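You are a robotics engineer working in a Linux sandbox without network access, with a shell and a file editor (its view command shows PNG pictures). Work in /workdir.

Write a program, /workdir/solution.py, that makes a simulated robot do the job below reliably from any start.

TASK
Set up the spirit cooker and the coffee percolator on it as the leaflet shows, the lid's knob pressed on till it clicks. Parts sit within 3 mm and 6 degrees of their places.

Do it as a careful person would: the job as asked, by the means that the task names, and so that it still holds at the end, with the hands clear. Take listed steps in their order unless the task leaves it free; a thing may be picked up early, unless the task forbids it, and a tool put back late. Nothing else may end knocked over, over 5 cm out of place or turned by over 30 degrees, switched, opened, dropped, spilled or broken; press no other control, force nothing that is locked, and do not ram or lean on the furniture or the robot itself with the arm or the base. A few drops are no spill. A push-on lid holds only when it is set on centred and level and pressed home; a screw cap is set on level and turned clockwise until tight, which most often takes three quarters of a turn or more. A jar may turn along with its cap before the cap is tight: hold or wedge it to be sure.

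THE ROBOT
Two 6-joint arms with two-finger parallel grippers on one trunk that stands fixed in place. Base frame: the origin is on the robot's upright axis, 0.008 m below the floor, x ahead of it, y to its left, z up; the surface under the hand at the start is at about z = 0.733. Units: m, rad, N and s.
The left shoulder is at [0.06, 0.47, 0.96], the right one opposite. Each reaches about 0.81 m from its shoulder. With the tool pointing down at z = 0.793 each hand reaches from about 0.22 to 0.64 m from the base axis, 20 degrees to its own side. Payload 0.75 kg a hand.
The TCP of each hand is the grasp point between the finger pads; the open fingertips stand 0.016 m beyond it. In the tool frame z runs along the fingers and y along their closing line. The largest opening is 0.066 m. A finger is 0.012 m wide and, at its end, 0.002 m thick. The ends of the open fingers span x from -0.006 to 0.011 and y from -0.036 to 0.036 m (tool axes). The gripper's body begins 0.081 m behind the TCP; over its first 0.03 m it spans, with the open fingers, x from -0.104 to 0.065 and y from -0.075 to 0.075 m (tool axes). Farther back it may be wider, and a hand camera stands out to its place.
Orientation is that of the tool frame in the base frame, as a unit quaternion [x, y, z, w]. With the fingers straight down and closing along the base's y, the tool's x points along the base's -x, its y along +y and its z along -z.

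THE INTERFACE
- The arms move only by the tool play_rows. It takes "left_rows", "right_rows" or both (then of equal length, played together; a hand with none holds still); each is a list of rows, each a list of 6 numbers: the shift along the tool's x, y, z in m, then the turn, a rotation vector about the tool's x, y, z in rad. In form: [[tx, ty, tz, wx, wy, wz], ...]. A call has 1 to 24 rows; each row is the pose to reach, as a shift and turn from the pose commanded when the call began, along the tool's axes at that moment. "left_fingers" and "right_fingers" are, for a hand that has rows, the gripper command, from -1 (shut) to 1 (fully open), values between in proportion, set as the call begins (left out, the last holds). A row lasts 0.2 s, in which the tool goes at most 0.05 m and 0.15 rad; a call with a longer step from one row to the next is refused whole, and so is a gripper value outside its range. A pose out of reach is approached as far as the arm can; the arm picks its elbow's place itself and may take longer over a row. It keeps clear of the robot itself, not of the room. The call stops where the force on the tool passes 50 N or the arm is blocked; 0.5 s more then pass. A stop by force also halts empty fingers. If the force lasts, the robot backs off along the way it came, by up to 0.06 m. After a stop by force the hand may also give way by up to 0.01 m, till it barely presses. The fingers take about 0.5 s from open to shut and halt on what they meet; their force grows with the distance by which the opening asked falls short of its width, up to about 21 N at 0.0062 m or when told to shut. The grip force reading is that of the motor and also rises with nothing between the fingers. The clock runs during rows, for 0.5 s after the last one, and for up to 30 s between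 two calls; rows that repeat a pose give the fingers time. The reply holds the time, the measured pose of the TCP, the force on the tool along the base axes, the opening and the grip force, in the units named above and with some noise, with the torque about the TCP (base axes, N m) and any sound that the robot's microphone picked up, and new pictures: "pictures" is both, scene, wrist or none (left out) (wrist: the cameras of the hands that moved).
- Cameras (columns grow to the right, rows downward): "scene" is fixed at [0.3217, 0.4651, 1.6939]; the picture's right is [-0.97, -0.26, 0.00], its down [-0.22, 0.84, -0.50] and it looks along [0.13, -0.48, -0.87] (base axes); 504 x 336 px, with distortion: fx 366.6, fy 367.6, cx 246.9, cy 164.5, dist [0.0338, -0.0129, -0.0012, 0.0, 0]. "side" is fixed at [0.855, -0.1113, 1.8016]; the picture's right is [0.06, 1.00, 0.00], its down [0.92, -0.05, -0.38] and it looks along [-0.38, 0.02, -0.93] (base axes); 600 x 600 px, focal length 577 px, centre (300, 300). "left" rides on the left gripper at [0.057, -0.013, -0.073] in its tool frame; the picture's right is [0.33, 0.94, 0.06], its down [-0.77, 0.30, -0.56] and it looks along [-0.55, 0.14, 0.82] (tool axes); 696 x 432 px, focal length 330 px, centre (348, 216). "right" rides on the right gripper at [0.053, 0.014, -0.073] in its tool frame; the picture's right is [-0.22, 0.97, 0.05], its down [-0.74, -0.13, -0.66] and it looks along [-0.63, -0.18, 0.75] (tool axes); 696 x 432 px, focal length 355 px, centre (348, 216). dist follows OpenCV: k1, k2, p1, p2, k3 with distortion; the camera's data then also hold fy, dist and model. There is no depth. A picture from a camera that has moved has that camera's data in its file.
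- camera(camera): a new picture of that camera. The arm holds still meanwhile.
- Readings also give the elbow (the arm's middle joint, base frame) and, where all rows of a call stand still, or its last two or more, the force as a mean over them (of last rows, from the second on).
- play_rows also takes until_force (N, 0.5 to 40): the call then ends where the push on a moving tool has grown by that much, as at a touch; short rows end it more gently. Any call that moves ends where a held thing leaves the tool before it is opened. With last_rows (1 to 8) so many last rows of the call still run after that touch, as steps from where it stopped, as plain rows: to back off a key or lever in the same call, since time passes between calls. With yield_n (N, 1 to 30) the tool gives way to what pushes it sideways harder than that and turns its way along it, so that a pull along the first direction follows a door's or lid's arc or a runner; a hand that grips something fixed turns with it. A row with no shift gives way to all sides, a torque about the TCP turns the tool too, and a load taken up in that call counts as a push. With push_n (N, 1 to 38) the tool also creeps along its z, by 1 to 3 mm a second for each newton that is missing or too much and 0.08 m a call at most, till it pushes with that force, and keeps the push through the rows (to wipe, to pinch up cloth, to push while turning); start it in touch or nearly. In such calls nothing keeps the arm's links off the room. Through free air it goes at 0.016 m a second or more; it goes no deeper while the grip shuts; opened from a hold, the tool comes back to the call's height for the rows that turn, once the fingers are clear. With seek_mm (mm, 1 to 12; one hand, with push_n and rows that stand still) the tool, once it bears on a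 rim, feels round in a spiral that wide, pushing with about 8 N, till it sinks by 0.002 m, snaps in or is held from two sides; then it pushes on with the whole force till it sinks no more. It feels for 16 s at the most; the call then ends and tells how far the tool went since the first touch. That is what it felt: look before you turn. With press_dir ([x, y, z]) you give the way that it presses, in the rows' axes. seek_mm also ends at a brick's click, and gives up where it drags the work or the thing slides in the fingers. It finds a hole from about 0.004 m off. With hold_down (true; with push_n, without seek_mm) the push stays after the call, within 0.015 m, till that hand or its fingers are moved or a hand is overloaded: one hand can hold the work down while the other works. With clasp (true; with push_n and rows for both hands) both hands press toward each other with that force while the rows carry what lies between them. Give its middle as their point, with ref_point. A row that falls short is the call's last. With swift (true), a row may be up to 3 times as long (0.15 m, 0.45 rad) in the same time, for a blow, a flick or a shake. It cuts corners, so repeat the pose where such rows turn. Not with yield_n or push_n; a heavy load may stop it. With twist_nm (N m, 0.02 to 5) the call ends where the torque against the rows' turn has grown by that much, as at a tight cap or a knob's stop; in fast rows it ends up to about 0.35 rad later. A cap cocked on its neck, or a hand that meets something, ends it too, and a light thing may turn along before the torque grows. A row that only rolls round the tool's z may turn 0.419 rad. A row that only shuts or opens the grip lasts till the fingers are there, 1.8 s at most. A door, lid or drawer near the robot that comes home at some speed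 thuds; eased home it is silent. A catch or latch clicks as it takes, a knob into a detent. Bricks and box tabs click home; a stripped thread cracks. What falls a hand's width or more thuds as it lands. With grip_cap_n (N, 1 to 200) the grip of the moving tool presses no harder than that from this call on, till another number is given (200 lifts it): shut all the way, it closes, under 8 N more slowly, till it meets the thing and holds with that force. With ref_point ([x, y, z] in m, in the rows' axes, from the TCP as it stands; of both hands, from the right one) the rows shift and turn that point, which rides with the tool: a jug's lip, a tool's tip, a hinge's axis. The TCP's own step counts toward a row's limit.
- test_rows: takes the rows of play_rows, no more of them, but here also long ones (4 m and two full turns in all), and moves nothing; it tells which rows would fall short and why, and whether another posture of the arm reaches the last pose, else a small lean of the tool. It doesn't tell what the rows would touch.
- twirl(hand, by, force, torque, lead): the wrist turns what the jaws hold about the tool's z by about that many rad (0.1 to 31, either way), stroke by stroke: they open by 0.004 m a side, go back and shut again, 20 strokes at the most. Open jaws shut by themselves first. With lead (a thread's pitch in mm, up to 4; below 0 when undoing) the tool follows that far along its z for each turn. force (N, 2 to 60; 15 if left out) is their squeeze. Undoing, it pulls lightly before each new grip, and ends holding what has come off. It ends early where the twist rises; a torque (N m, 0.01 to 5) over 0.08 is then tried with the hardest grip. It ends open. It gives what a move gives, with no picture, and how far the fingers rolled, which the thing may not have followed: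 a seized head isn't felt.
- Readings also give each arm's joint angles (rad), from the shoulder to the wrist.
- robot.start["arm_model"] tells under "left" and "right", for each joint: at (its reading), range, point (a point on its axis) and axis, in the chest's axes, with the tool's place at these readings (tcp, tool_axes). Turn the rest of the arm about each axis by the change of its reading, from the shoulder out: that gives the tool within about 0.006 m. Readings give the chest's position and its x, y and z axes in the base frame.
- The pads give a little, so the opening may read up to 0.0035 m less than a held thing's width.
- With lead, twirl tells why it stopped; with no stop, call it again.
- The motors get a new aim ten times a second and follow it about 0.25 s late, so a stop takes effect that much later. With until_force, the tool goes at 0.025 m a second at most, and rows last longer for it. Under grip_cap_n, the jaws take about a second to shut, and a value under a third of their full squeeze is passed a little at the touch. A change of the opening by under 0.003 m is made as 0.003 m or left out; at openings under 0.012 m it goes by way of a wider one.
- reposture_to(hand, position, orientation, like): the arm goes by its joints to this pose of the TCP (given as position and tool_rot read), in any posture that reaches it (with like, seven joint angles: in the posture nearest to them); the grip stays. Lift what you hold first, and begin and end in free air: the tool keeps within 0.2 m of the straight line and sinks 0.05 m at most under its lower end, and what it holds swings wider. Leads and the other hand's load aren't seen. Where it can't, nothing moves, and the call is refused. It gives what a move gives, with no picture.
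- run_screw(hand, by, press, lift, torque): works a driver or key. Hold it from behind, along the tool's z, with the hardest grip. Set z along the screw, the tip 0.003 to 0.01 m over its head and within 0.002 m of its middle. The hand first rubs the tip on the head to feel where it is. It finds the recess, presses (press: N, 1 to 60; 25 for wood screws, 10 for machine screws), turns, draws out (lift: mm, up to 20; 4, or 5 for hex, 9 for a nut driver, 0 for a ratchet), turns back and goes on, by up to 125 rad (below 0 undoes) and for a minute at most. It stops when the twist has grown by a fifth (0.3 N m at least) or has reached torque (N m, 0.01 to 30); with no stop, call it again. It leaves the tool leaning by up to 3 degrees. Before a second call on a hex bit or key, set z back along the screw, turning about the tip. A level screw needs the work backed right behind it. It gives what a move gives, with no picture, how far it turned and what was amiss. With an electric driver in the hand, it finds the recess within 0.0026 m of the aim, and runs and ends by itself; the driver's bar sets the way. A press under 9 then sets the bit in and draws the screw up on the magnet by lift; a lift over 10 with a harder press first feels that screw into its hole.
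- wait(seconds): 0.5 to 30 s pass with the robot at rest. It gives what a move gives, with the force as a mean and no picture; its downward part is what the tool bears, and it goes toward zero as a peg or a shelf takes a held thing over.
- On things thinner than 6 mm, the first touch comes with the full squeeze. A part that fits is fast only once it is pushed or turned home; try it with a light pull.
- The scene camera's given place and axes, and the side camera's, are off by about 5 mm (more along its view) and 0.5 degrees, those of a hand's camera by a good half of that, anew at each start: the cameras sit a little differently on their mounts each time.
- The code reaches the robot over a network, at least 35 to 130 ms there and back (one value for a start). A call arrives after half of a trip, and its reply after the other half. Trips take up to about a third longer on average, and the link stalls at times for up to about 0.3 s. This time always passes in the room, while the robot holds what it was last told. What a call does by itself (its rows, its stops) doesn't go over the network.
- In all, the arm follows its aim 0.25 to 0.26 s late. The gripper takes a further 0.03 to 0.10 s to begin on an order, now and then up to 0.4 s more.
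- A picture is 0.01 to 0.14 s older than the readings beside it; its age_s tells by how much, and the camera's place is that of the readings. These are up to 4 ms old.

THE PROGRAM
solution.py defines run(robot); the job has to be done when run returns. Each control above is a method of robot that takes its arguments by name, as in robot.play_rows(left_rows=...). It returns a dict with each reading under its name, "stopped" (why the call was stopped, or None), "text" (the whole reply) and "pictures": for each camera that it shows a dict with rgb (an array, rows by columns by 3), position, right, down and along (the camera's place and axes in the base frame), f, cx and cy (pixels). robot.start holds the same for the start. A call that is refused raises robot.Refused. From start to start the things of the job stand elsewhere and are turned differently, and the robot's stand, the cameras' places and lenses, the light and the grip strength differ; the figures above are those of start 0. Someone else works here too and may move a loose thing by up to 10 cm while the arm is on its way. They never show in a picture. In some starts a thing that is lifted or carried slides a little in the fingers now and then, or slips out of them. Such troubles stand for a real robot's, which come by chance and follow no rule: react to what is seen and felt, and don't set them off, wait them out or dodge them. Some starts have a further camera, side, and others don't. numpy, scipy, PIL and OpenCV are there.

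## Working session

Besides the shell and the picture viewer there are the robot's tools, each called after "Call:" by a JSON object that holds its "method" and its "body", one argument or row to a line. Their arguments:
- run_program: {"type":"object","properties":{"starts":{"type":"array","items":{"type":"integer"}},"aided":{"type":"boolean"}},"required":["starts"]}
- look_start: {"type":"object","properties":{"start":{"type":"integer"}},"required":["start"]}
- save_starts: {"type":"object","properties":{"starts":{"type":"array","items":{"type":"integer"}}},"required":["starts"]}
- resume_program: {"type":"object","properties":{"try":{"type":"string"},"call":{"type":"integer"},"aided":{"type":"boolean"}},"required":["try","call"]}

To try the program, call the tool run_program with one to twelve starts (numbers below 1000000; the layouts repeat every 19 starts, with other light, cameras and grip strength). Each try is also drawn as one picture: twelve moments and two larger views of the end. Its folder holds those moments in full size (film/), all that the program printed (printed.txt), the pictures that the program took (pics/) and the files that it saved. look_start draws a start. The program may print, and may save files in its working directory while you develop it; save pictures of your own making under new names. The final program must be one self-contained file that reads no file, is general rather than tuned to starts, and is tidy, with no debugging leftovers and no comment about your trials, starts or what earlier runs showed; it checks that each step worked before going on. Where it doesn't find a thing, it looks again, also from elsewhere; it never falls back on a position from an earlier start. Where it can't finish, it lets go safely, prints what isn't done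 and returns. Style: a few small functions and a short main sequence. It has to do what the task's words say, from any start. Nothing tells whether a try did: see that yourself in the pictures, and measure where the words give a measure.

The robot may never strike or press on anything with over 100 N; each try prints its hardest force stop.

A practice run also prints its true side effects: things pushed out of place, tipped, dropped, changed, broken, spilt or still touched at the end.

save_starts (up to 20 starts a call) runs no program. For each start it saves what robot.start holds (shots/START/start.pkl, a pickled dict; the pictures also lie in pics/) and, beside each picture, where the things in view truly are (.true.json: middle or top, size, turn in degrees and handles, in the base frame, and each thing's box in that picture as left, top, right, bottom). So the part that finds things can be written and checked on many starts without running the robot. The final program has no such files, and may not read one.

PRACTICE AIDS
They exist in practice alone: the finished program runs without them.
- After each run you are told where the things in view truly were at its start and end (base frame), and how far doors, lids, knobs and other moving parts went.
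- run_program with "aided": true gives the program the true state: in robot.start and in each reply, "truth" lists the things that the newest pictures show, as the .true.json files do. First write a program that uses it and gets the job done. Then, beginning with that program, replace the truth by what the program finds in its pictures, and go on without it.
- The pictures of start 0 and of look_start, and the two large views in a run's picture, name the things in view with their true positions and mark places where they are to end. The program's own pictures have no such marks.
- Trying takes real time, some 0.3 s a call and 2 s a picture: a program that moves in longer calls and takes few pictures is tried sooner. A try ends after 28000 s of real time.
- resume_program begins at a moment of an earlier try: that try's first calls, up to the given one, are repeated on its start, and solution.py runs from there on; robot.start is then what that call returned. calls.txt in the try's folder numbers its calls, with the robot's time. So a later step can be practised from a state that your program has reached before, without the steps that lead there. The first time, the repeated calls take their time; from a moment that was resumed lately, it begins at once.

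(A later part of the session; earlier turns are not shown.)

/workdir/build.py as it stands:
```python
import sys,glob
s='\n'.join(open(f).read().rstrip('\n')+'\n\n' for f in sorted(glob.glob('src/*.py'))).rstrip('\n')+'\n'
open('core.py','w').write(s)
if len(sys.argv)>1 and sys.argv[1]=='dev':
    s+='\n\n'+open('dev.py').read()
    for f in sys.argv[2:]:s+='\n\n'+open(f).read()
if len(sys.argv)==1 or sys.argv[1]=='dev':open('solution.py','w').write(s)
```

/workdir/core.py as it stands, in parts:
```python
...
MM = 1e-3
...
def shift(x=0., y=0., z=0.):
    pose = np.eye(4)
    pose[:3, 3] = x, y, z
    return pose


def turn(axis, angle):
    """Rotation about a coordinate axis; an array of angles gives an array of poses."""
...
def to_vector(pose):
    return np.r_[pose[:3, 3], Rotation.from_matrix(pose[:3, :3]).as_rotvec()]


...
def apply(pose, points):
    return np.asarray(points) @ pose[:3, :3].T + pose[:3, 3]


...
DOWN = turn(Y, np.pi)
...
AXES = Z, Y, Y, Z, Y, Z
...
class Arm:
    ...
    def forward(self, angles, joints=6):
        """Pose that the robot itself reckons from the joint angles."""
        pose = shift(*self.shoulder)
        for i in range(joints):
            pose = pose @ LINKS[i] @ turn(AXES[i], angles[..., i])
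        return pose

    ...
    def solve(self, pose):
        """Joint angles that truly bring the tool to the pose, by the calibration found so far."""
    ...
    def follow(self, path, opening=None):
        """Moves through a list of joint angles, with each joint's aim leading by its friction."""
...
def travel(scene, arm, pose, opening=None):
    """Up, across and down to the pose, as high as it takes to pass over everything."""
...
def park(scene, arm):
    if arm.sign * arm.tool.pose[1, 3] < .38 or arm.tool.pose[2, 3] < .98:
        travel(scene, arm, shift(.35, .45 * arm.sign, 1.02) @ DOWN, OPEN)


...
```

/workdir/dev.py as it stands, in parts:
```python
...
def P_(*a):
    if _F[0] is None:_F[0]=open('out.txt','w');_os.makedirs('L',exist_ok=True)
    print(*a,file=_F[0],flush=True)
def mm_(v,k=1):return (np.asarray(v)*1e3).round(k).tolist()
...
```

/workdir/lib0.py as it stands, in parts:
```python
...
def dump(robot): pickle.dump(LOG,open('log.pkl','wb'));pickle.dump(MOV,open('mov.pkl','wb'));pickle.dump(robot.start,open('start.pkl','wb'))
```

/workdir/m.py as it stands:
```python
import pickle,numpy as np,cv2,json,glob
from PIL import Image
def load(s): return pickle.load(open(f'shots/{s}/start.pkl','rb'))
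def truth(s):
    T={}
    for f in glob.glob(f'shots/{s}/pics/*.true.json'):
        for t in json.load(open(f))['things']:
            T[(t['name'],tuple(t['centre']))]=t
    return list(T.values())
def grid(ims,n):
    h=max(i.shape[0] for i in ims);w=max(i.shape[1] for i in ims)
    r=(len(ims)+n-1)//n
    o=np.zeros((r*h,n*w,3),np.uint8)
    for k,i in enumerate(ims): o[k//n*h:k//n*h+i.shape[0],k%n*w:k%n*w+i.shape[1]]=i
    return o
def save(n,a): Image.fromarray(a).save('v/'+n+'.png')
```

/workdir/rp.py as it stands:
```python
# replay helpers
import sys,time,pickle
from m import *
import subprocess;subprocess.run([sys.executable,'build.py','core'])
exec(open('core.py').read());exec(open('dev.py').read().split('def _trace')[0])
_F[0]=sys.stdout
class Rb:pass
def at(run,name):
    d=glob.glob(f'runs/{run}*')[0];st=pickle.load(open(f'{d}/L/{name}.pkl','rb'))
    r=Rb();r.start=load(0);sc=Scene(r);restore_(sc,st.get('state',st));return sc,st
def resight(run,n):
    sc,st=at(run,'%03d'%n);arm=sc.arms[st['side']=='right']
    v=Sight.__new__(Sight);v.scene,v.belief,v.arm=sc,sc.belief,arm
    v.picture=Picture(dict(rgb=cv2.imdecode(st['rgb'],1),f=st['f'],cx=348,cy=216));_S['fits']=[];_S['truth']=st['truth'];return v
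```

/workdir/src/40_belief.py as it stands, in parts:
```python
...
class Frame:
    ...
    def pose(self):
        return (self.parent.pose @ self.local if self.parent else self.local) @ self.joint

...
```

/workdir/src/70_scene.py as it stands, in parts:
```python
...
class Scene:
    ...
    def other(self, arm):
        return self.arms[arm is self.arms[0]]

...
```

Call:
{"method": "run_program", "body": {
  "starts": [1],
  "aided": true
}}

```text
start 1: the program ran to its end; ended at 271 s after 205 calls; force stops 0; side effects: none; picture: runs/010_start1/film.png
truly, at the start (base frame, m): spirit cooker base middle [0.543, -0.134, 0.754], turned -56.0 degrees; brass spirit burner middle [0.316, -0.51, 0.75], turned -86.0 degrees; pot rest middle [0.285, 0.13, 0.762], turned 20.0 degrees; pot rest middle [0.31, 0.065, 0.762], turned 7.0 degrees; pot rest middle [0.296, 0.016, 0.762], turned -10.0 degrees; orange wind shield middle [0.525, -0.479, 0.762], turned -171.0 degrees; blue percolator pot middle [0.544, 0.165, 0.778], turned 58.0 degrees; percolator stem middle [0.35, -0.339, 0.773], turned 4.0 degrees; percolator basket middle [0.341, -0.086, 0.748], turned -49.0 degrees; percolator lid middle [0.445, -0.644, 0.747], turned -139.0 degrees; amber lid knob middle [0.477, -0.329, 0.74], turned -64.0 degrees
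truly, at the end (base frame, m): spirit cooker base middle [0.455, 0.07, 0.754], turned -14.0 degrees; brass spirit burner middle [0.455, 0.07, 0.764], turned -108.0 degrees; pot rest middle [0.285, 0.13, 0.762], turned 20.0 degrees; pot rest middle [0.31, 0.067, 0.762], turned 5.0 degrees; pot rest middle [0.299, 0.044, 0.744], turned -14.0 degrees; orange wind shield middle [0.525, -0.479, 0.762], turned -171.0 degrees; blue percolator pot middle [0.222, -0.008, 0.778], turned -108.0 degrees; percolator stem middle [0.35, -0.339, 0.773], turned 4.0 degrees; percolator basket middle [0.347, -0.079, 0.748], turned -53.0 degrees; percolator lid middle [0.445, -0.644, 0.747], turned -139.0 degrees; amber lid knob middle [0.477, -0.329, 0.74], turned -64.0 degrees
the left arm was stopped: stopped in row 1 (left hand): the arm was blocked; the commanded pose is now the measured one
the burner is not between the fingers
the burner is not between the fingers
no hand can carry the pot rest to its place
no hand can carry the pot rest to its place
no hand can carry the pot rest to its place
no hand can carry the pot rest to its place
```

```bash
cd /workdir && cat > lg.sh <<'E'
#!/bin/bash
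# lg.sh RUN [from-call to-call]: compact log
f=$(ls -d runs/$1*|head -1)/out.txt
if [ -z "$2" ]; then grep -E "^(TROUBLE|assemble|move_base|press_knob|choose_transfer|END| => (left|right|seat))" $f | cut -c1-150
else awk -v a=$2 -v b=$3 '/^   \. /{n=$2} n>=a&&n<=b' $f | grep -vE "^(align|lower) " | cut -c1-${4:-130}; fi
E
chmod +x lg.sh; ./lg.sh 010; grep -v "^   \. " runs/010_start1/out.txt | grep -vE "^(align|lower) " | sed -n 40,110p | cut -c1-130
```

```text
move_base  call 8
choose_transfer pot call 8
 => left lean 0.80 0.1s
TROUBLE in align the left arm was stopped: stopped in row 1 (left hand): the arm was blocked; the commanded pose is now the measured one
TROUBLE in place the left arm was stopped: stopped in row 1 (left hand): the arm was blocked; the commanded pose is now the measured one
TROUBLE in move_base the left arm was stopped: stopped in row 1 (left hand): the arm was blocked; the commanded pose is now the measured one
move_base  call 69
choose_transfer base call 69
 => right lean 0.40 0.0s
assemble burner call 103
choose_transfer burner call 103
 => right lean 0.50 0.0s
TROUBLE in pick the burner is not between the fingers
TROUBLE in assemble the burner is not between the fingers
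assemble burner call 121
choose_transfer burner call 121
 => right lean 0.50 0.0s
TROUBLE in pick the burner is not between the fingers
TROUBLE in assemble the burner is not between the fingers
assemble burner call 138
choose_transfer burner call 138
 => right lean 0.40 0.1s
 => seat error [-0.5, 0.1, 1.2, 3.3, 2.2, -5.5]
assemble pot rest call 186
choose_transfer pot rest call 186
TROUBLE in choose_transfer no hand can carry the pot rest to its place
TROUBLE in assemble no hand can carry the pot rest to its place
assemble pot rest call 190
choose_transfer pot rest call 190
TROUBLE in choose_transfer no hand can carry the pot rest to its place
TROUBLE in assemble no hand can carry the pot rest to its place
assemble pot rest call 194
choose_transfer pot rest call 194
TROUBLE in choose_transfer no hand can carry the pot rest to its place
TROUBLE in assemble no hand can carry the pot rest to its place
assemble pot rest call 198
choose_transfer pot rest call 198
TROUBLE in choose_transfer no hand can carry the pot rest to its place
TROUBLE in assemble no hand can carry the pot rest to its place
END real 227s cpu 28s
      basket8 ok 0.71/225 step[0.1, -0.4, -0.1] 0.1deg d[6.0, 1.0, 3.0] tilt 0/0
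 => align [-0.5, 0.5, -1.9] rot [-1.0, 1.0, -0.0] q [-0.3   1.    0.85 -0.81  1.27  1.61]
 => lower [1.5, -0.1, 0.3] rot [-6.0, -4.0, 1.0] q [-0.3   1.05  0.85 -0.83  1.24  1.65]
 => align [1.0, -0.2, -0.2] rot [-5.0, -2.0, -1.0] q [-0.3   1.05  0.85 -0.83  1.24  1.65]
place left pot call 27
  look 5 left call 31 0.2s scale 1.0186 table 0.7301 missing ['knob']
      base0 ok 0.78/895 step[-0.4, -0.7, -1.4] 0.1deg d[4.0, -1.0, 2.0] tilt 0/0
      pot6 ok 0.72/968 step[-2.6, -0.7, 1.5] 2.5deg d[2.0, -9.0, 1.0] tilt 2/3
      knob10 LOST 0.02/151 d[2.0, -4.0, 2.0] tilt 0/0
      pot6 ok 0.71/954 step[0.5, -1.3, 0.6] 0.5deg d[2.0, -9.0, 1.0] tilt 2/3
 => align [-74.1, 204.7, 28.1] rot [-84.0, 278.0, 1.0] q [-1.23  1.19  0.3  -0.24  2.19  2.8 ]
 => align [-75.3, 204.9, 37.6] rot [-77.0, 269.0, 10.0] q [-1.24  1.22  0.27 -0.23  2.2   2.81]
 => lower [-75.4, 202.7, 47.5] rot [-88.0, 282.0, 9.0] q [-1.24  1.17  0.36 -0.23  2.14  2.82]
  look 6 left call 52 0.0s scale 1.0186 table 0.7301 missing ['knob']
      pot6 -- 0.41/994 d[9.0, 3.0, -3.0] tilt 18/15
TROUBLE in align the left arm was stopped: stopped in row 1 (left hand): the arm was blocked; the commanded pose is now the measur
TROUBLE in place the left arm was stopped: stopped in row 1 (left hand): the arm was blocked; the commanded pose is now the measur
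TROUBLE in move_base the left arm was stopped: stopped in row 1 (left hand): the arm was blocked; the commanded pose is now the me
let_go left call 59
survey  call 63
view right call 67
  look 7 right call 69 0.3s scale 1.0156 table 0.7332 missing []
      base0 ok 0.80/1568 step[-0.4, -0.6, -0.1] 0.3deg d[10.0, -18.0, 5.0] tilt 0/0
      shield5 ok 0.83/1413 MOVED step[4.5, 4.0, -1.1] 0.4deg d[6.0, -17.0, 4.0] tilt 0/0
      stem7 ok 0.92/370 step[1.1, 0.2, -0.1] 0.2deg d[8.0, -15.0, 5.0] tilt 0/0
      knob10 ok 0.75/87 step[0.0, 0.1, 0.0] 0.0deg d[9.0, -16.0, 5.0] tilt 0/0
move_base  call 69
choose_transfer base call 69
 => right lean 0.40 0.0s
pick right base call 69
  look 8 right call 71 0.1s scale 1.0174 table 0.7320 missing []
      base0 ok 0.85/1884 step[0.6, -0.9, -2.9] 0.6deg d[11.0, -19.0, 4.0] tilt 0/0
      shield5 ok 0.76/480 step[-2.6, 0.2, -0.1] 0.5deg d[7.0, -18.0, 3.0] tilt 0/0
      knob10 ok 0.84/174 step[-0.4, 0.2, -0.5] 0.1deg d[9.0, -16.0, 4.0] tilt 0/0
 => align [-0.7, -1.1, -1.7] rot [2.0, 5.0, -3.0] q [ 0.66  0.72  1.41 -0.44  0.79  1.09]
  look 9 right call 77 0.1s scale 1.0170 table 0.7324 missing []
      base0 ok 0.84/2277 step[-0.4, -0.3, 0.4] 0.3deg d[11.0, -18.0, 4.0] tilt 0/0
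 => align [-0.5, -1.1, -2.3] rot [3.0, 8.0, 2.0] q [ 0.66  0.72  1.41 -0.44  0.79  1.09]
 => lower [0.7, -0.6, -0.4] rot [1.0, 1.0, 4.0] q [ 0.66  0.79  1.41 -0.48  0.72  1.14]
 => align [0.7, -0.6, -0.4] rot [1.0, 1.0, 4.0] q [ 0.66  0.79  1.41 -0.48  0.72  1.14]
place right base call 86
  look 10 right call 90 0.0s scale 1.0172 table 0.7324 missing []
      base0 ok 0.75/2117 step[-0.2, -0.0, -0.2] 0.5deg d[15.0, -18.0, 3.0] tilt 1/1
 => align [-0.4, -0.3, -1.6] rot [-3.0, 0.0, -1.0] q [ 0.92  1.02  0.86 -0.2   0.9   0.45]
 => align [0.2, 0.4, -1.0] rot [-0.0, -1.0, -3.0] q [ 0.93  1.06  0.85 -0.2   0.87  0.45]
 => lower [3.0, 3.5, 4.3] rot [-6.0, -18.0, -3.0] q [ 0.93  1.07  0.84 -0.21  0.85  0.46]
let_go right call 100
  look 11 right call 103 0.1s scale 1.0172 table 0.7324 missing []
      base0 ok 0.80/2309 step[-1.2, -0.4, -0.1] 0.3deg d[16.0, -18.0, 4.0] tilt 0/0
survey  call 103
assemble burner call 103
choose_transfer burner call 103
 => right lean 0.50 0.0s
pick right burner call 103
  look 12 right call 107 4.8s scale 1.0142 table 0.7321 missing []
      base0 ok 0.60/643 step[-1.0, 1.0, -4.4] 0.5deg d[15.0, -20.0, 4.0] tilt 0/0
      shield5 ok 0.90/796 step[-0.6, -1.4, -1.1] 0.1deg d[4.0, -19.0, 3.0] tilt 0/0
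      pot6 ok 0.52/561 step[-0.8, 0.3, -2.6] 3.1deg d[12.0, -25.0, 9.0] tilt 0/0
      stem7 ok 0.84/429 step[-0.5, -0.1, 0.3] 0.0deg d[6.0, -17.0, 4.0] tilt 0/0
      basket8 ok 0.73/314 MOVED step[4.2, 4.6, 1.1] 0.2deg d[10.0, -19.0, 4.0] tilt 0/0
      burner1 ok 0.89/1133 step[1.9, -0.2, 0.5] 0.2deg d[3.0, -16.0, 4.0] tilt 0/0
      rest3 ok 0.57/97 step[-0.1, 0.0, 0.2] 0.0deg d[14.0, -20.0, 4.0] tilt 0/0
      rest4 ok 0.57/82 step[0.5, -0.0, 0.4] 0.2deg d[15.0, -16.0, 4.0] tilt 0/0
      pot6 ok 0.56/535 step[0.4, -1.3, -0.8] 1.3deg d[12.0, -25.0, 9.0] tilt 0/0
      rest2 ok 0.58/121 step[-1.6, 1.5, -0.0] 0.8deg d[-84.0, -118.0, 22.0] tilt 0/106
 => align [-0.1, 0.9, 2.7] rot [3.0, 1.0, 3.0] q [-0.49  0.25  2.36  0.58  0.85 -2.53]
  look 13 right call 110 0.2s scale 1.0143 table 0.7318 missing []
      base0 ok 0.60/550 step[0.1, 0.3, 1.6] 0.1deg d[14.0, -21.0, 3.0] tilt 0/0
      pot6 ok 0.44/392 MOVED step[0.1, -0.3, -2.7] 9.5deg d[23.0, -25.0, 8.0] tilt 0/0
      stem7 ok 0.82/461 step[-0.4, -0.3, -0.0] 0.1deg d[6.0, -17.0, 3.0] tilt 0/0
      basket8 ok 0.78/318 step[0.2, -0.3, 0.3] 0.1deg d[10.0, -20.0, 4.0] tilt 0/0
```

View /workdir/runs/010_start1/film.png

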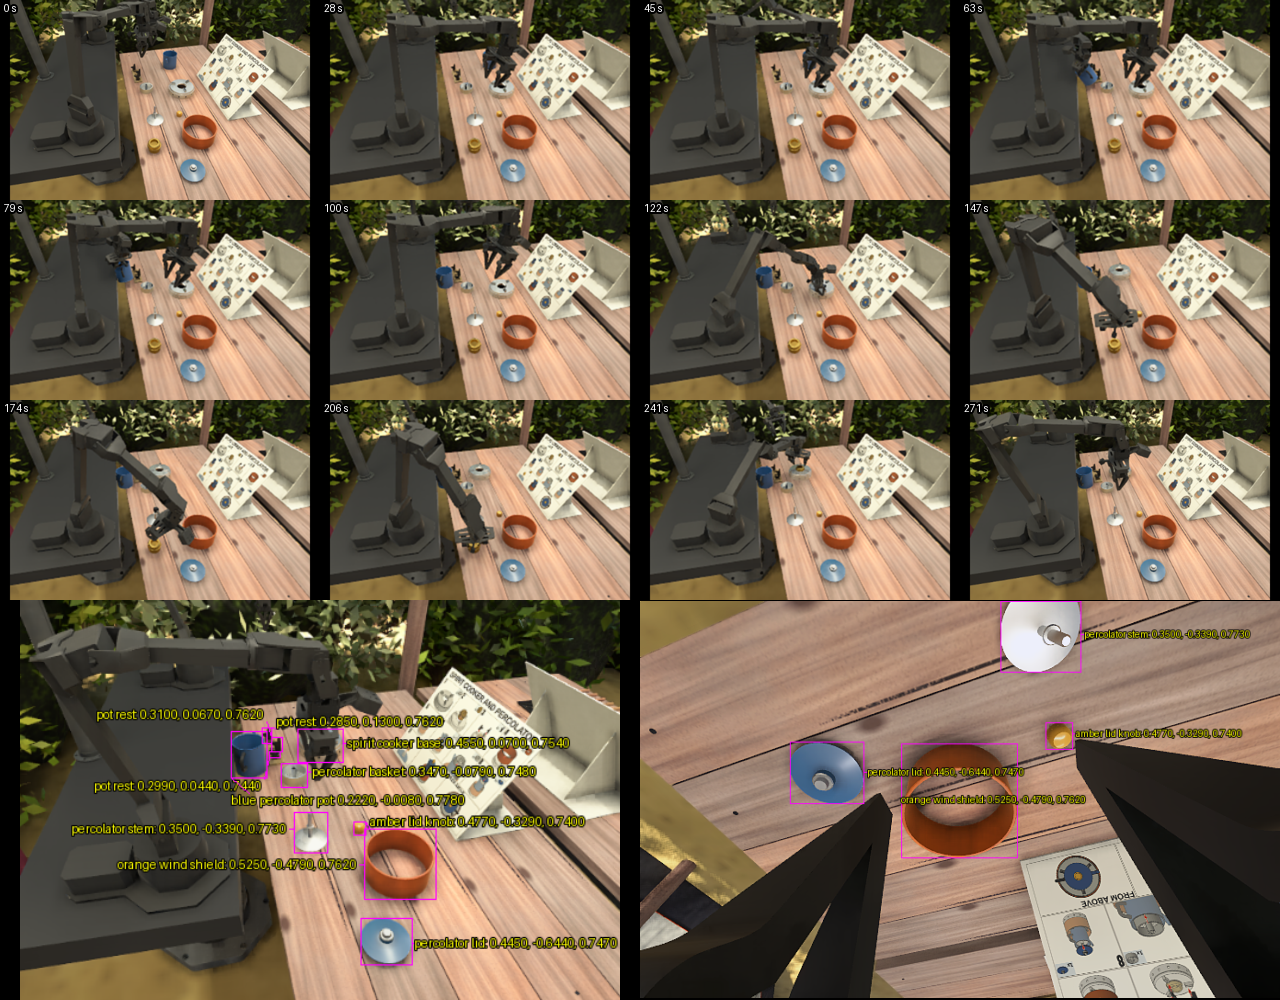

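```bash
cd /workdir && ./lg.sh 010 111 117 | grep -v "^      "; ./lg.sh 010 131 134| grep -v "^      "; ./lg.sh 010 150 186 | grep -vE "^      (rest|pot|stem|bask|shie|knob|lid)"
```

```text
   . 111 156.1 r 1 [311.6, -511.6, 795.9] [-3.0, 0.6, 2.7] w 65.9 stops so far: 1
 => align [-0.8, 0.7, -1.0] rot [-5.0, 0.0, 4.0] q [-0.49  0.27  2.36  0.58  0.85 -2.54]
   . 112 157.1 r 2 [312.3, -512.5, 790.8] [-2.5, 1.9, 3.6] w 65.9 stops so far: 1
   . 113 158.1 r 2 [313.4, -512.6, 786.0] [-0.2, 0.0, 3.4] w 65.9 stops so far: 1
   . 114 159.1 r 2 [311.8, -512.4, 781.3] [-1.0, 0.8, 2.3] w 65.9 stops so far: 1
   . 115 160.1 r 2 [312.2, -512.1, 776.3] [-1.5, 0.8, 2.7] w 65.9 stops so far: 1
   . 116 161.0 r 2 [312.3, -512.2, 773.7] [-1.1, 0.3, 2.9] w 65.9 stops so far: 1
 => lower [0.0, -0.1, -0.8] rot [1.0, 1.0, 3.0] q [-0.49  0.34  2.36  0.63  0.78 -2.61]
 => align [0.0, -0.1, -0.8] rot [1.0, 1.0, 3.0] q [-0.49  0.34  2.36  0.63  0.78 -2.61]
   . 117 162.6 r 4 [312.6, -512.0, 773.5] [-0.1, -0.9, 2.5] w 57.4 stops so far: 1
TROUBLE in pick the burner is not between the fingers
TROUBLE in assemble the burner is not between the fingers
   . 131 180.0 r 2 [318.2, -515.1, 779.9] [-4.1, 2.6, 3.1] w 65.9 stops so far: 1
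   . 132 181.0 r 2 [319.9, -515.2, 774.8] [-1.8, 1.1, 1.6] w 65.9 stops so far: 1
   . 133 181.9 r 2 [318.7, -515.9, 771.4] [0.0, -0.8, 3.2] w 65.9 stops so far: 1
 => lower [0.2, -0.5, -1.2] rot [1.0, -0.0, -3.0] q [-0.33  0.46  2.13  0.24  1.02  0.26]
 => align [0.2, -0.5, -1.2] rot [1.0, -0.0, -3.0] q [-0.33  0.46  2.13  0.24  1.02  0.26]
   . 134 183.5 r 4 [319.0, -516.0, 771.1] [-1.7, 0.7, 2.6] w 57.3 stops so far: 1
TROUBLE in pick the burner is not between the fingers
TROUBLE in assemble the burner is not between the fingers
   . 150 203.0 r 2 [312.9, -510.9, 777.9] [2.0, -1.0, 3.0] w 65.9 stops so far: 1
   . 151 204.0 r 2 [311.1, -510.5, 774.7] [0.6, -1.0, 3.1] w 65.9 stops so far: 1
 => lower [-0.9, 0.1, -0.7] rot [-2.0, -2.0, 4.0] q [-0.43  0.3   2.39  0.57  0.7  -2.5 ]
 => align [-0.9, 0.1, -0.7] rot [-2.0, -2.0, 4.0] q [-0.43  0.3   2.39  0.57  0.7  -2.5 ]
   . 152 205.6 r 4 [311.3, -510.4, 774.9] [0.0, -2.5, 10.1] w 49.6 stops so far: 1
   . 153 207.0 r 4 [309.3, -510.0, 804.0] [0.4, -0.4, -4.9] w 49.6 stops so far: 1
place right burner call 153
   . 154 208.2 r 3 [308.1, -509.6, 881.8] [-0.8, 1.3, -5.0] w 49.6 stops so far: 1
   . 155 213.2 r 22 [448.1, 66.1, 866.3] [-8.7, -11.7, -0.9] w 49.6 stops so far: 1
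   . 156 214.3 r 3 [449.9, 71.6, 843.5] [2.6, 1.6, 0.0] w 49.6 stops so far: 1
  look 18 right call 157 0.1s scale 1.0154 table 0.7318 missing []
      base0 ok 0.87/1288 step[-0.6, -0.6, -0.4] 0.2deg d[14.0, -20.0, 4.0] tilt 0/0
      burner1 ok 0.79/1753 step[-0.0, 0.1, 0.1] 0.0deg d[14.0, -20.0, 3.0] tilt 1/0
   . 158 215.5 r 1 [448.4, 70.5, 832.4] [2.7, 4.4, -0.3] w 49.6 stops so far: 1
   . 159 216.3 r 1 [449.3, 68.9, 829.8] [-4.4, -6.1, -2.3] w 49.6 stops so far: 1
   . 160 217.2 r 1 [449.3, 70.1, 831.1] [-1.0, -1.7, -2.5] w 49.6 stops so far: 1
   . 161 218.0 r 1 [450.5, 70.3, 831.5] [7.3, 8.6, -1.0] w 49.6 stops so far: 1
   . 162 218.7 r 1 [450.4, 69.5, 831.0] [6.5, 8.4, -2.4] w 49.6 stops so far: 1
   . 163 219.6 r 1 [449.2, 69.8, 830.6] [10.4, 13.1, -3.0] w 49.6 stops so far: 1
   . 164 220.4 r 1 [448.9, 70.6, 834.7] [-1.3, -1.8, -5.9] w 49.6 stops so far: 1
 => align [-1.3, -0.5, -1.3] rot [-3.0, 8.0, -4.0] q [ 0.94  1.06  0.63  0.04  1.05 -0.19]
view left call 164
   . 165 223.4 l 12 [352.9, 234.4, 954.4] [0.1, 0.4, 3.4] w 65.9 stops so far: 1
   . 166 224.6 l 3 [350.6, 230.9, 954.2] [-0.2, 0.5, 1.7] w 65.9 stops so far: 1
  look 19 left call 167 0.2s scale 1.0174 table 0.7308 missing []
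      base0 ok 0.83/1595 step[1.2, 1.4, -0.1] 0.3deg d[15.0, -23.0, 3.0] tilt 0/0
      burner1 ok 0.73/433 step[-0.0, 0.4, 1.0] 0.3deg d[16.0, -24.0, 2.0] tilt 1/0
  look 20 right call 168 0.1s scale 1.0174 table 0.7308 missing []
      base0 ok 0.80/1503 step[-0.1, -0.2, 0.0] 0.1deg d[15.0, -23.0, 3.0] tilt 0/0
      burner1 ok 0.77/1752 step[-0.0, -0.0, -0.1] 0.1deg d[15.0, -23.0, 3.0] tilt 1/0
   . 169 226.2 r 1 [451.4, 71.8, 826.9] [5.4, 7.9, -0.8] w 49.6 stops so far: 1
   . 170 227.0 r 1 [450.8, 70.8, 828.7] [-7.7, -11.0, -2.2] w 49.6 stops so far: 1
   . 171 227.8 r 1 [449.3, 71.5, 821.6] [-2.8, -4.1, 0.1] w 49.6 stops so far: 1
   . 172 228.6 r 1 [449.2, 71.5, 818.7] [-8.2, -12.0, -1.0] w 49.6 stops so far: 1
   . 173 229.3 r 1 [450.5, 70.6, 815.4] [5.0, 6.5, 0.3] w 49.4 stops so far: 1
   . 174 230.1 r 1 [448.9, 70.7, 817.3] [-4.8, -5.8, -2.7] w 49.4 stops so far: 1
   . 175 230.9 r 1 [449.6, 69.9, 817.1] [4.2, 6.9, -3.2] w 49.4 stops so far: 1
   . 176 231.7 r 1 [449.9, 69.7, 817.1] [-0.6, -0.4, -2.9] w 49.4 stops so far: 1
 => align [0.0, -1.1, -1.5] rot [1.0, 2.0, 4.0] q [ 0.94  1.07  0.67  0.04  1.   -0.18]
   . 177 232.9 r 2 [451.4, 72.1, 814.4] [-7.0, -9.5, -0.5] w 49.4 stops so far: 1
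   . 178 233.9 r 2 [448.6, 69.5, 799.7] [6.5, 8.0, -1.6] w 49.4 stops so far: 1
   . 179 234.9 r 2 [448.2, 69.0, 792.9] [-8.3, -11.9, -0.3] w 49.4 stops so far: 1
   . 180 235.9 r 2 [448.9, 71.4, 788.8] [-3.2, -3.3, 2.2] w 49.4 stops so far: 1
   . 181 236.9 r 2 [450.7, 73.1, 788.9] [2.7, 3.7, 3.8] w 49.4 stops so far: 1
   . 182 237.9 r 2 [451.2, 73.0, 788.6] [-6.6, -7.8, 6.3] w 49.4 stops so far: 1
 => lower [1.9, 2.9, 5.4] rot [3.0, -14.0, 9.0] q [ 0.94  1.12  0.68  0.04  0.93 -0.18]
let_go right base call 182
   . 183 239.4 r 4 [450.2, 70.9, 786.8] [-9.2, -12.1, 0.5] w 65.4 stops so far: 1
   . 184 241.4 r 6 [448.8, 68.1, 812.5] [-0.7, -1.2, -3.7] w 65.4 stops so far: 1
  look 21 right call 185 0.1s scale 1.0173 table 0.7306 missing []
      base0 ok 0.76/2181 step[-0.3, -4.1, 0.3] 0.7deg d[15.0, -23.0, 3.0] tilt 0/0
      burner1 ok 0.72/1549 step[-0.5, -3.1, -0.4] 0.6deg d[15.0, -22.0, 3.0] tilt 0/0
  look 22 left call 186 0.2s scale 1.0174 table 0.7306 missing []
      base0 ok 0.81/1496 step[0.1, -0.3, 0.4] 0.2deg d[15.0, -23.0, 3.0] tilt 0/0
      burner1 ok 0.77/440 step[-0.0, -0.4, 0.3] 0.2deg d[15.0, -23.0, 3.0] tilt 0/0
 => seat error [-0.5, 0.1, 1.2, 3.3, 2.2, -5.5]
survey  call 186
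assemble pot rest call 186
choose_transfer pot rest call 186
TROUBLE in choose_transfer no hand can carry the pot rest to its place
TROUBLE in assemble no hand can carry the pot rest to its place
```

```bash
cd /workdir && cat x_mot.py; ls -la runs/008_start0 runs/004_start7 old | head -60
```

```text
def run(robot):
    try: main(robot)
    finally: dump(robot)
def main(robot):
    f=open('out.txt','w');P=lambda *a:print(*a,file=f,flush=True)
    L,R=Arm(robot,'left'),Arm(robot,'right')
    R.goq(ik('right',np.array([.33,-.42,1.03]),down()),v=False)
    L.goq(ik('left',np.array([.42,.2,.95]),down(-.6)),v=False)
    B=[]
    for z in(.75,.79):
     for yaw in(-2.2,-1.57,-1.,-.5,0,.5,1.,1.57):
      for lean in(-.6,-.3,0,.3):
        Rr=down(yaw,lean);rows=[list(np.r_[L.cR.T@(np.array(p)-L.cp),lg(L.cR.T@Rr)]) for p in([.42,.2,.9],[.42,.2,z],[.1,.2,z])]
        o=robot.test_rows(left_rows=rows);B.append((z,yaw,lean,o.get('left hand would fall short')))
    pickle.dump(B,open('body.pkl','wb'))
    q=ik('left',np.array([.43,.03,.93]),down(-.87,.25));L.goq(q,v=False);L.go(L.cp-[0,0,.04],step=.005,v=False)
    for trick in(0,1):
      for j,d,n in((0,.0006,22),(2,.0014,26),(1,.001,8),(4,.003,14),(5,.003,12),(3,.003,12)):
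        for sg in((1,-1) if j!=1 else (1,)):
            q0=L.q.copy();out=[]
            for k in range(n):
                c=L.cq.copy();c[j]+=sg*d
                L.rows(([fk('left',c-[0,.006,0,0,0,0])] if trick else [])+[fk('left',c)],v=False);out.append(L.q-q0)
            out=np.array(out)*1e3;P(trick,j,sg,d,out[:,j].round(1).tolist(),'others',out[-1].round(1))
old:
total 48
drwxr-xr-x 2 agent agent  4096 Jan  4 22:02 .
drwxr-xr-x 9 agent agent  4096 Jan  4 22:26 ..
-rw-r--r-- 1 agent agent 21391 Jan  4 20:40 o.txt
-rw-r--r-- 1 agent agent   557 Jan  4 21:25 t1.py
-rw-r--r-- 1 agent agent  1418 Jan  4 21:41 t3.py
-rw-r--r-- 1 agent agent  1173 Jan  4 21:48 t4.py
-rw-r--r-- 1 agent agent   936 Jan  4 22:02 t6.py

runs/004_start7:
total 4572
drwxr-xr-x  4 agent agent    4096 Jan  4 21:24 .
drwxr-xr-x 21 agent agent    4096 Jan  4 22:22 ..
-rw-r--r--  1 agent agent    1384 Jan  1  1970 calls.txt
drwxr-xr-x  2 agent agent    4096 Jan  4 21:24 film
-rw-r--r--  1 agent agent 1235429 Jan  1  1970 film.png
-rw-r--r--  1 agent agent       5 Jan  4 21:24 log.pkl
-rw-r--r--  1 agent agent    2304 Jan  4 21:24 mov.pkl
drwxr-xr-x  2 agent agent    4096 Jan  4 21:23 pics
-rw-r--r--  1 agent agent    6369 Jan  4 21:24 printed.txt
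-rw-r--r--  1 agent agent    4364 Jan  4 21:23 solution.py
-rw-r--r--  1 agent agent 3397215 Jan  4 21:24 start.pkl

runs/008_start0:
total 5964
drwxr-xr-x  4 agent agent    4096 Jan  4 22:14 .
drwxr-xr-x 21 agent agent    4096 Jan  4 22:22 ..
-rw-r--r--  1 agent agent   10274 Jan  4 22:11 body.pkl
-rw-r--r--  1 agent agent    9065 Jan  1  1970 calls.txt
drwxr-xr-x  2 agent agent    4096 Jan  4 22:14 film
-rw-r--r--  1 agent agent 1323816 Jan  1  1970 film.png
-rw-r--r--  1 agent agent       5 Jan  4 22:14 log.pkl
-rw-r--r--  1 agent agent 1322113 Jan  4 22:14 mov.pkl
-rw-r--r--  1 agent agent    3371 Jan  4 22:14 out.txt
drwxr-xr-x  2 agent agent    4096 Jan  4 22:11 pics
-rw-r--r--  1 agent agent       0 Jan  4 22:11 printed.txt
-rw-r--r--  1 agent agent    4914 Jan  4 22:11 solution.py
-rw-r--r--  1 agent agent 3398695 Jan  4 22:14 start.pkl
```

```bash
cd /workdir && cat runs/008_start0/out.txt | cut -c1-220; cat > t.py <<'E'
from rp import *
M=pickle.load(open('runs/008_start0/mov.pkl','rb'));print(len(M),type(M[5]));
m=M[5]
for x in m: print(str(x)[:700])
E
python t.py; grep -n "MOV" lib0.py
```

```text
0 0 1 0.0006 [0.3, -0.2, -0.1, -0.1, 0.2, -0.2, 0.2, 0.2, -0.1, 1.0, 1.0, 1.3, 1.8, 1.8, 1.8, 1.8, 2.7, 2.8, 2.8, 3.9, 4.2, 4.9] others [ 4.9  0.7 11.5  4.7 -3.2 -2.2]
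0 0 -1 0.0006 [0.0, 0.0, 0.0, 0.0, 0.1, 0.0, 0.1, -0.0, -0.0, -0.0, -0.0, -0.3, -2.3, -2.3, -2.3, -2.3, -3.4, -3.6, -3.5, -3.5, -5.4, -5.7] others [-5.7  6.3 -6.4 -3.   2.8 -0.1]
0 2 1 0.0014 [0.0, 5.5, 5.5, 9.9, 9.9, 7.5, 4.8, 8.7, 15.3, 16.3, 25.5, 25.5, 28.2, 28.2, 26.8, 25.4, 25.4, 28.5, 28.9, 29.4, 33.7, 38.1, 38.1, 41.8, 42.4, 41.7] others [-0.7 -0.3 41.7 -0.  -3.7  2.1]
0 2 -1 0.0014 [0.4, 0.4, -0.8, -0.0, -0.0, -3.5, -3.9, -7.3, -6.1, -6.7, -10.3, -11.7, -14.6, -17.4, -16.5, -19.9, -19.1, -19.4, -21.2, -23.6, -26.0, -28.9, -29.5, -35.2, -35.8, -39.6] others [ -0.7  -0.6 -39.6  -2.5   7
0 1 1 0.001 [-0.3, 1.0, 1.2, 1.5, 3.2, 2.4, 2.4, 1.1] others [  0.2   1.1   1.2  -0.3 -11.2   0.4]
0 4 1 0.003 [-1.6, 16.3, 16.3, 13.5, 16.5, 20.9, 31.0, 31.2, 31.2, 37.2, 37.0, 37.0, 47.2, 47.2] others [-0.2  8.  -3.1  2.3 47.2  0.9]
0 4 -1 0.003 [0.0, 0.0, -9.4, -9.4, -9.4, -8.9, -9.9, -17.3, -17.2, -30.8, -35.2, -33.7, -32.0, -35.5] others [  1.2   1.6  -4.8  -2.5 -35.5   2. ]
0 5 1 0.003 [-1.1, 5.9, 5.9, 10.8, 11.2, 11.4, 14.2, 14.2, 21.1, 27.1, 29.1, 34.0] others [ 0.1 -0.6  8.1 -1.7 -8.4 34. ]
0 5 -1 0.003 [0.0, -0.8, -6.0, -8.9, -8.9, -13.0, -13.0, -22.3, -25.1, -25.1, -30.9, -30.9] others [ -2.1  -1.2   2.    7.2  -2.  -30.9]
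0 3 1 0.003 [0.0, 0.0, -1.0, 5.6, 6.5, 6.4, 13.1, 15.4, 20.0, 23.2, 23.2, 29.9] others [ 1.   0.2  1.1 29.9  0.8 -1.8]
0 3 -1 0.003 [-0.4, -0.4, -3.6, -2.5, -15.4, -15.4, -15.4, -25.1, -23.0, -27.6, -27.6, -26.4] others [  0.   -0.4  -6.  -26.4   8.1  -3.7]
1 0 1 0.0006 [0.1, 0.1, 0.8, 2.2, 3.2, 3.2, 3.3, 3.0, 4.7, 6.1, 6.4, 6.3, 6.7, 6.6, 5.9, 6.6, 6.2, 6.5, 10.3, 10.6, 11.1, 10.7] others [10.7  1.   0.8 -9.4 -0.8  3.2]
1 0 -1 0.0006 [0.7, 0.1, 0.2, -0.2, 0.2, 0.1, -1.4, -1.8, -1.8, -2.9, -3.0, -3.4, -5.6, -5.5, -5.9, -6.4, -5.6, -7.8, -9.0, -9.9, -10.3, -11.5] others [-11.5   0.2  -2.5   4.6   3.2  -8.7]
1 2 1 0.0014 [0.5, 2.9, 2.1, 11.4, 12.4, 11.3, 13.2, 16.0, 17.0, 17.7, 17.7, 23.9, 24.2, 23.0, 24.9, 25.6, 29.3, 33.1, 34.3, 37.3, 37.7, 38.3, 39.5, 42.4, 42.4, 42.4] others [  0.4  -0.2  42.4  -0.2 -15.2   7.7]
1 2 -1 0.0014 [-3.0, -1.9, -0.9, 1.1, -7.3, -10.3, -10.9, -12.0, -15.0, -12.5, -11.6, -15.4, -14.4, -25.8, -24.0, -27.8, -26.8, -26.7, -33.0, -34.7, -35.2, -33.2, -32.0, -35.2, -32.5, -34.9] others [ -0.2   0.5 -34.9   2
1 1 1 0.001 [-0.9, -0.4, 0.8, 1.2, 0.8, 0.5, 2.0, 5.0] others [-0.6  5.  -3.3 -2.5 -0.6 -2.4]
1 4 1 0.003 [2.7, 10.5, 10.5, 16.4, 21.8, 18.7, 26.7, 37.6, 32.0, 31.3, 37.8, 37.5, 32.6, 35.6] others [-0.1  1.5  8.1 -3.9 35.6  3.3]
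1 4 -1 0.003 [6.3, 3.1, 3.7, -6.5, -10.8, -9.4, -11.1, -7.1, -21.9, -14.6, -21.5, -20.4, -32.1, -28.9] others [  1.3  -0.  -13.6   4.  -28.9   2.4]
1 5 1 0.003 [-0.3, -1.0, 1.7, 1.6, 8.5, 8.2, 11.1, 14.3, 21.5, 20.8, 29.7, 30.3] others [-0.2  0.8  3.8 -4.5  1.7 30.3]
1 5 -1 0.003 [0.1, 0.1, -5.9, -3.3, -9.0, -19.0, -19.3, -18.5, -26.7, -24.7, -33.0, -33.7] others [  0.4  -0.5  -0.6   2.1  -4.2 -33.7]
1 3 1 0.003 [1.9, -0.0, 7.3, 7.6, 16.4, 16.5, 16.5, 23.1, 25.2, 31.8, 30.7, 30.7] others [ 0.3  0.   1.6 30.7 -1.5 -0.1]
1 3 -1 0.003 [0.0, 0.0, -4.7, -8.6, -8.4, -8.6, -16.2, -15.2, -21.9, -23.3, -22.1, -30.6] others [ -0.9   0.5  -1.1 -30.6   0.5  -0.5]
364 <class 'dict'>
h
cq
q
o
25:LOG=[];MOV=[]
39:            MOV.append(dict(h=s.h,cq=s.cq,q=s.q,o={k:v for k,v in o.items() if k!='pictures'}))
61:def dump(robot): pickle.dump(LOG,open('log.pkl','wb'));pickle.dump(MOV,open('mov.pkl','wb'));pickle.dump(robot.start,open('start.pkl','wb'))
```

```bash
cd /workdir && cat > t.py <<'E'
from rp import *
M=[m for m in pickle.load(open('runs/008_start0/mov.pkl','rb')) if m['h']=='left'][4:]
sc,_=at('009','at9');arm=sc.arms[0]
def jac(arm,q):
    tcp=arm.forward(q)[:3,3];J=[]
    for i in range(6):
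        P=arm.forward(q,i+1);a=P[:3,AXES[i]];J.append(np.r_[np.cross(a,tcp-P[:3,3]),a])
    return np.array(J).T
cq=np.array([m['cq'] for m in M]);q=np.array([m['q'] for m in M])
W=np.array([np.r_[m['o']['left_force'],m['o']['left_wrist_torque']] for m in M])
tau=np.array([jac(arm,a).T@w for a,w in zip(q,W)])
print(M[0]['o']['text'])
e=(cq-q)*1e3
for j in range(6):
    de,dt=np.diff(e[:,j]),np.diff(tau[:,j]);k=np.polyfit(e[:,j],tau[:,j],1)
    print(j,'tau range',np.percentile(tau[:,j],[2,10,50,90,98]).round(2),'e range',np.percentile(e[:,j],[2,10,50,90,98]).round(1),'corr',np.corrcoef(e[:,j],tau[:,j])[0,1].round(2),np.corrcoef(de,dt)[0,1].round(2),k.round(3))
for j in 0,2:
  for i in range(0,44,2) if j==0 else range(44,100):print('%d:%.1f/%.1f/%.2f'%(i,(cq[i,j]-cq[0,j])*1e3,(q[i,j]-cq[0,j])*1e3,tau[i,j]),end='  ')
  print()
E
python t.py
```

```text
time_s: 14.3
left_position: [0.4321, 0.0297, 0.8986]
left_tool_rot: [0.417, 0.899, -0.055, 0.119]
left_force: [1.0, -1.6, 2.6]
left_wrist_torque: [0.15, 0.12, 0.0]
left_width: 0.0659
left_gripper_force: 0.0
left_joint angles: [0.869, 0.667, 0.0, 1.133, 0.0, 1.08, 0.0]
left_elbow: [0.21, 0.293, 1.1589]
right_position: [0.3272, -0.4199, 1.0287]
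right_tool_rot: [0.0, 1.0, 0.003, -0.005]
right_force: [5.9, 1.1, 2.6]
right_wrist_torque: [-0.08, 0.15, -0.04]
right_width: 0.0659
right_gripper_force: 0.1
right_joint angles: [0.18, -0.276, 0.0, 1.969, 0.007, 1.457, 0.18]
right_elbow: [0.036, -0.474, 1.2649]
left joints allow a turn about the tool's z of: [2.967, -2.967]
chest position: [0.0, -0.0002, 0.96]
chest axes: [[1.0, 0.0, 0.0], [0.0, 1.0, 0.0], [0.0, 0.0, 1.0]]
0 tau range [-0.67 -0.42  0.02  0.41  0.61] e range [-1.8 -1.4 -0.5  0.6  4.8] corr -0.07 -0.04 [-0.015  0.004]
1 tau range [-1.56 -1.22 -0.23  0.75  1.17] e range [ 3.7  4.1  5.2  8.1 12.3] corr -0.05 -0.02 [-0.019 -0.138]
2 tau range [-1.72 -1.41  0.29  2.12  2.64] e range [-6.7 -3.4  2.4  6.3  8.7] corr -0.2 0.04 [-0.067  0.42 ]
3 tau range [-0.2  -0.13  0.    0.12  0.17] e range [-6.  -3.9  0.   2.7  4.3] corr -0.1 -0.12 [-0.003 -0.005]
4 tau range [-0.77 -0.63  0.37  1.45  1.72] e range [-10.9  -7.9  -3.7   1.6   5.9] corr -0.43 -0.57 [-0.079  0.111]
5 tau range [-0.05 -0.03 -0.    0.02  0.04] e range [-6.  -4.6 -1.5  1.8  4.2] corr -0.01 -0.02 [-0.    -0.002]
0:0.0/1.2/-0.16  2:1.2/1.3/-0.29  4:2.4/1.2/-0.24  6:3.6/1.6/-0.16  8:4.8/2.4/-0.09  10:6.0/2.7/0.64  12:7.2/3.2/-0.41  14:8.4/3.2/0.01  16:9.6/4.2/-0.34  18:10.8/5.3/-0.12  20:12.0/6.3/-0.34  22:10.8/6.3/-0.19  24:9.6/6.3/0.06  26:8.4/6.3/0.22  28:7.2/6.2/0.19  30:6.0/6.2/0.57  32:4.8/6.0/0.20  34:3.6/3.9/0.60  36:2.4/3.9/-0.27  38:1.2/2.7/0.11  40:0.0/2.8/-0.09  42:-1.2/0.6/0.28  
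44:2.8/1.1/-1.33  45:4.2/1.1/-1.13  46:5.6/5.5/-1.25  47:7.0/5.5/-1.40  48:8.4/3.1/0.54  49:9.8/0.4/0.01  50:11.2/4.4/-1.30  51:12.6/11.0/-1.36  52:14.0/12.0/-1.09  53:15.4/21.2/-0.27  54:16.8/21.2/-0.84  55:18.2/23.8/-1.52  56:19.6/23.8/-1.67  57:21.0/22.5/1.83  58:22.4/21.1/0.74  59:23.8/21.1/0.60  60:25.2/24.1/0.02  61:26.6/24.6/0.04  62:28.0/25.1/-1.44  63:29.4/29.3/-1.85  64:30.8/33.8/-1.44  65:32.2/33.8/-0.05  66:33.6/37.5/2.19  67:35.0/38.0/1.15  68:36.4/37.4/-1.73  69:35.0/37.8/0.68  70:33.6/37.8/0.51  71:32.2/36.6/-0.41  72:30.8/37.4/0.62  73:29.4/37.4/1.53  74:28.0/34.0/2.43  75:26.6/33.5/2.64  76:25.2/30.1/1.50  77:23.8/31.3/2.12  78:22.4/30.7/2.12  79:21.0/27.2/2.38  80:19.6/25.7/1.91  81:18.2/22.8/2.59  82:16.8/20.0/2.41  83:15.4/20.9/2.46  84:14.0/17.6/-0.90  85:12.6/18.3/1.64  86:11.2/18.0/2.28  87:9.8/16.2/2.05  88:8.4/13.8/2.35  89:7.0/11.4/1.89  90:5.6/8.5/2.89  91:4.2/7.9/0.10  92:2.8/2.2/2.44  93:1.4/1.6/2.24  94:-0.0/-2.2/2.43  95:-0.0/-1.9/1.53  96:-0.0/-2.6/2.76  97:-0.0/-3.0/0.64  98:-0.0/-3.6/0.03  99:-0.0/-7.6/0.27  
```

```bash
cd /workdir && cat > x_servo.py <<'E'
def nudge(arm, goal, point, play, damp, gain, rows):
    where = apply(arm.tool.pose, point)
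    axes = np.array([link.pose[:3, axis] for link, axis in zip(arm.links, AXES)])
    rate = np.c_[np.cross(axes, [where - link.pose[:3, 3] for link in arm.links]), axes].T
    error = np.r_[apply(goal, point) - where, to_vector(goal @ inv(arm.tool.pose))[3:]]*[gain,gain,1,gain,gain,gain]
    sigma = np.array([.3, .3, 1, 10, 10, 10]) * MM
    step = np.linalg.lstsq(np.r_[rate / sigma[:, None], np.diag(1 / np.array([.1, damp, damp, .1, .1, .1]))], np.r_[error / sigma, np.zeros(6)], rcond=None)[0]
    a0=arm.angles+arm.lead
    aim=arm.angles+step+np.clip(arm.lead+step*[2,6,2,2,2,2],-play,play)
    arm.play([to_vector(inv(arm.forward(a0))@arm.forward(aim))]*rows)
    arm.lead=np.clip(aim-arm.angles,-play,play)
    DATA.append((arm.side,aim-a0,arm.angles.copy(),rows))
DATA=[]
def run(robot):
    sc=Scene(robot);P_('go');rng=np.random.default_rng(1)
    for arm,yaw,lean in ((sc.arms[0],-.85,.2),(sc.arms[1],.95,.5)):
        park(sc,sc.other(arm))
        G=shift(.44,.04,.90)@turn(Z,yaw)@turn(Y,-lean)@DOWN;pt=np.array([0,0,.04])
        travel(sc,arm,shift(z=.04)@G)
        for c,damp,gain,rows in ((1,1,1,1),(1,.03,1,1),(.4,.03,1,1),(0,.03,1,1),(0,.03,.6,1),(.4,.03,.6,1),(0,.03,1,3),(0,1,1,1)):
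            play=np.array([2.5*c,12,2.5*c,2.5*c,2.5*c,2.5*c])*MM;E=[]
            for rep in range(2):
                G2=shift(*rng.normal(size=2)*.003)@G
                arm.follow([arm.solve(shift(z=.04)@G2)]);arm.follow([arm.solve(shift(z=.02)@G2)]);arm.lead=np.clip(arm.lead,-play,play)
                for k in range(12):
                    g=shift(z=.016-.003*k)@G2;nudge(arm,g,pt,play,damp,gain,rows)
                    if k>1:E.append(np.r_[(apply(arm.tool.pose,pt)-apply(g,pt))@turn(Z,yaw)[:3,:3],norm(to_vector(inv(g)@arm.tool.pose)[3:])])
            E=np.array(E);P_(arm.side,c,damp,gain,rows,'rms',mm_(np.sqrt((E**2).mean(0)),2),'max',mm_(abs(E).max(0)))
    _pk.dump(DATA,open('data.pkl','wb'))
E
python build.py dev x_servo.py
```

```text
(no output)
```

Call:
{"method": "run_program", "body": {
  "starts": [1],
  "aided": true
}}

```text
start 1: the program ran to its end; ended at 394 s after 452 calls; force stops 0; side effects: none; picture: runs/011_start1/film.png
truly, at the start (base frame, m): spirit cooker base middle [0.543, -0.134, 0.754], turned -56.0 degrees; brass spirit burner middle [0.316, -0.51, 0.75], turned -86.0 degrees; pot rest middle [0.285, 0.13, 0.762], turned 20.0 degrees; pot rest middle [0.31, 0.065, 0.762], turned 7.0 degrees; pot rest middle [0.296, 0.016, 0.762], turned -10.0 degrees; orange wind shield middle [0.525, -0.479, 0.762], turned -171.0 degrees; blue percolator pot middle [0.544, 0.165, 0.778], turned 58.0 degrees; percolator stem middle [0.35, -0.339, 0.773], turned 4.0 degrees; percolator basket middle [0.341, -0.086, 0.748], turned -49.0 degrees; percolator lid middle [0.445, -0.644, 0.747], turned -139.0 degrees; amber lid knob middle [0.477, -0.329, 0.74], turned -64.0 degrees
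truly, at the end (base frame, m): spirit cooker base middle [0.543, -0.134, 0.754], turned -56.0 degrees; brass spirit burner middle [0.316, -0.51, 0.75], turned -86.0 degrees; pot rest middle [0.285, 0.13, 0.762], turned 20.0 degrees; pot rest middle [0.31, 0.065, 0.762], turned 7.0 degrees; pot rest middle [0.296, 0.016, 0.762], turned -10.0 degrees; orange wind shield middle [0.525, -0.479, 0.762], turned -171.0 degrees; blue percolator pot middle [0.544, 0.165, 0.778], turned 58.0 degrees; percolator stem middle [0.35, -0.339, 0.773], turned 4.0 degrees; percolator basket middle [0.341, -0.086, 0.748], turned -49.0 degrees; percolator lid middle [0.445, -0.644, 0.747], turned -139.0 degrees; amber lid knob middle [0.477, -0.329, 0.74], turned -64.0 degrees; leaflet middle [0.792, -0.197, 0.863], turned -88.0 degrees
```

```bash
cd /workdir && cat runs/011_start1/out.txt
```

```text
go
left 1 1 1 1 rms [1.13, 0.63, 2.61, 6.78] max [2.9, 1.2, 6.9, 14.6]
left 1 0.03 1 1 rms [0.6, 0.66, 2.08, 5.65] max [1.6, 1.3, 4.6, 10.5]
left 0.4 0.03 1 1 rms [0.84, 0.66, 2.48, 6.12] max [2.0, 1.5, 5.5, 9.1]
left 0 0.03 1 1 rms [0.93, 0.69, 1.49, 7.01] max [2.2, 1.4, 4.1, 19.3]
left 0 0.03 0.6 1 rms [0.44, 0.78, 1.4, 5.0] max [1.0, 1.9, 4.0, 8.4]
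left 0.4 0.03 0.6 1 rms [0.93, 0.73, 2.19, 5.86] max [1.7, 1.5, 4.8, 13.0]
left 0 0.03 1 3 rms [0.91, 0.47, 2.01, 7.18] max [2.0, 0.9, 4.1, 14.5]
left 0 1 1 1 rms [0.92, 0.73, 2.26, 5.8] max [1.4, 1.6, 4.9, 10.9]
right 1 1 1 1 rms [0.81, 0.81, 2.33, 6.61] max [2.5, 2.0, 5.2, 14.0]
right 1 0.03 1 1 rms [0.86, 0.93, 1.9, 5.99] max [2.4, 2.3, 4.9, 10.8]
right 0.4 0.03 1 1 rms [0.56, 0.8, 1.65, 5.89] max [1.5, 1.7, 3.8, 11.0]
right 0 0.03 1 1 rms [0.94, 0.87, 2.58, 6.94] max [1.7, 1.9, 6.0, 14.5]
right 0 0.03 0.6 1 rms [0.62, 0.62, 2.17, 6.21] max [1.6, 1.6, 6.8, 12.8]
right 0.4 0.03 0.6 1 rms [0.6, 1.05, 2.62, 7.39] max [1.2, 1.9, 7.1, 13.0]
right 0 0.03 1 3 rms [0.82, 1.18, 2.68, 7.96] max [1.5, 2.3, 6.7, 12.3]
right 0 1 1 1 rms [1.19, 0.9, 2.72, 7.1] max [3.1, 1.9, 7.9, 14.8]
```

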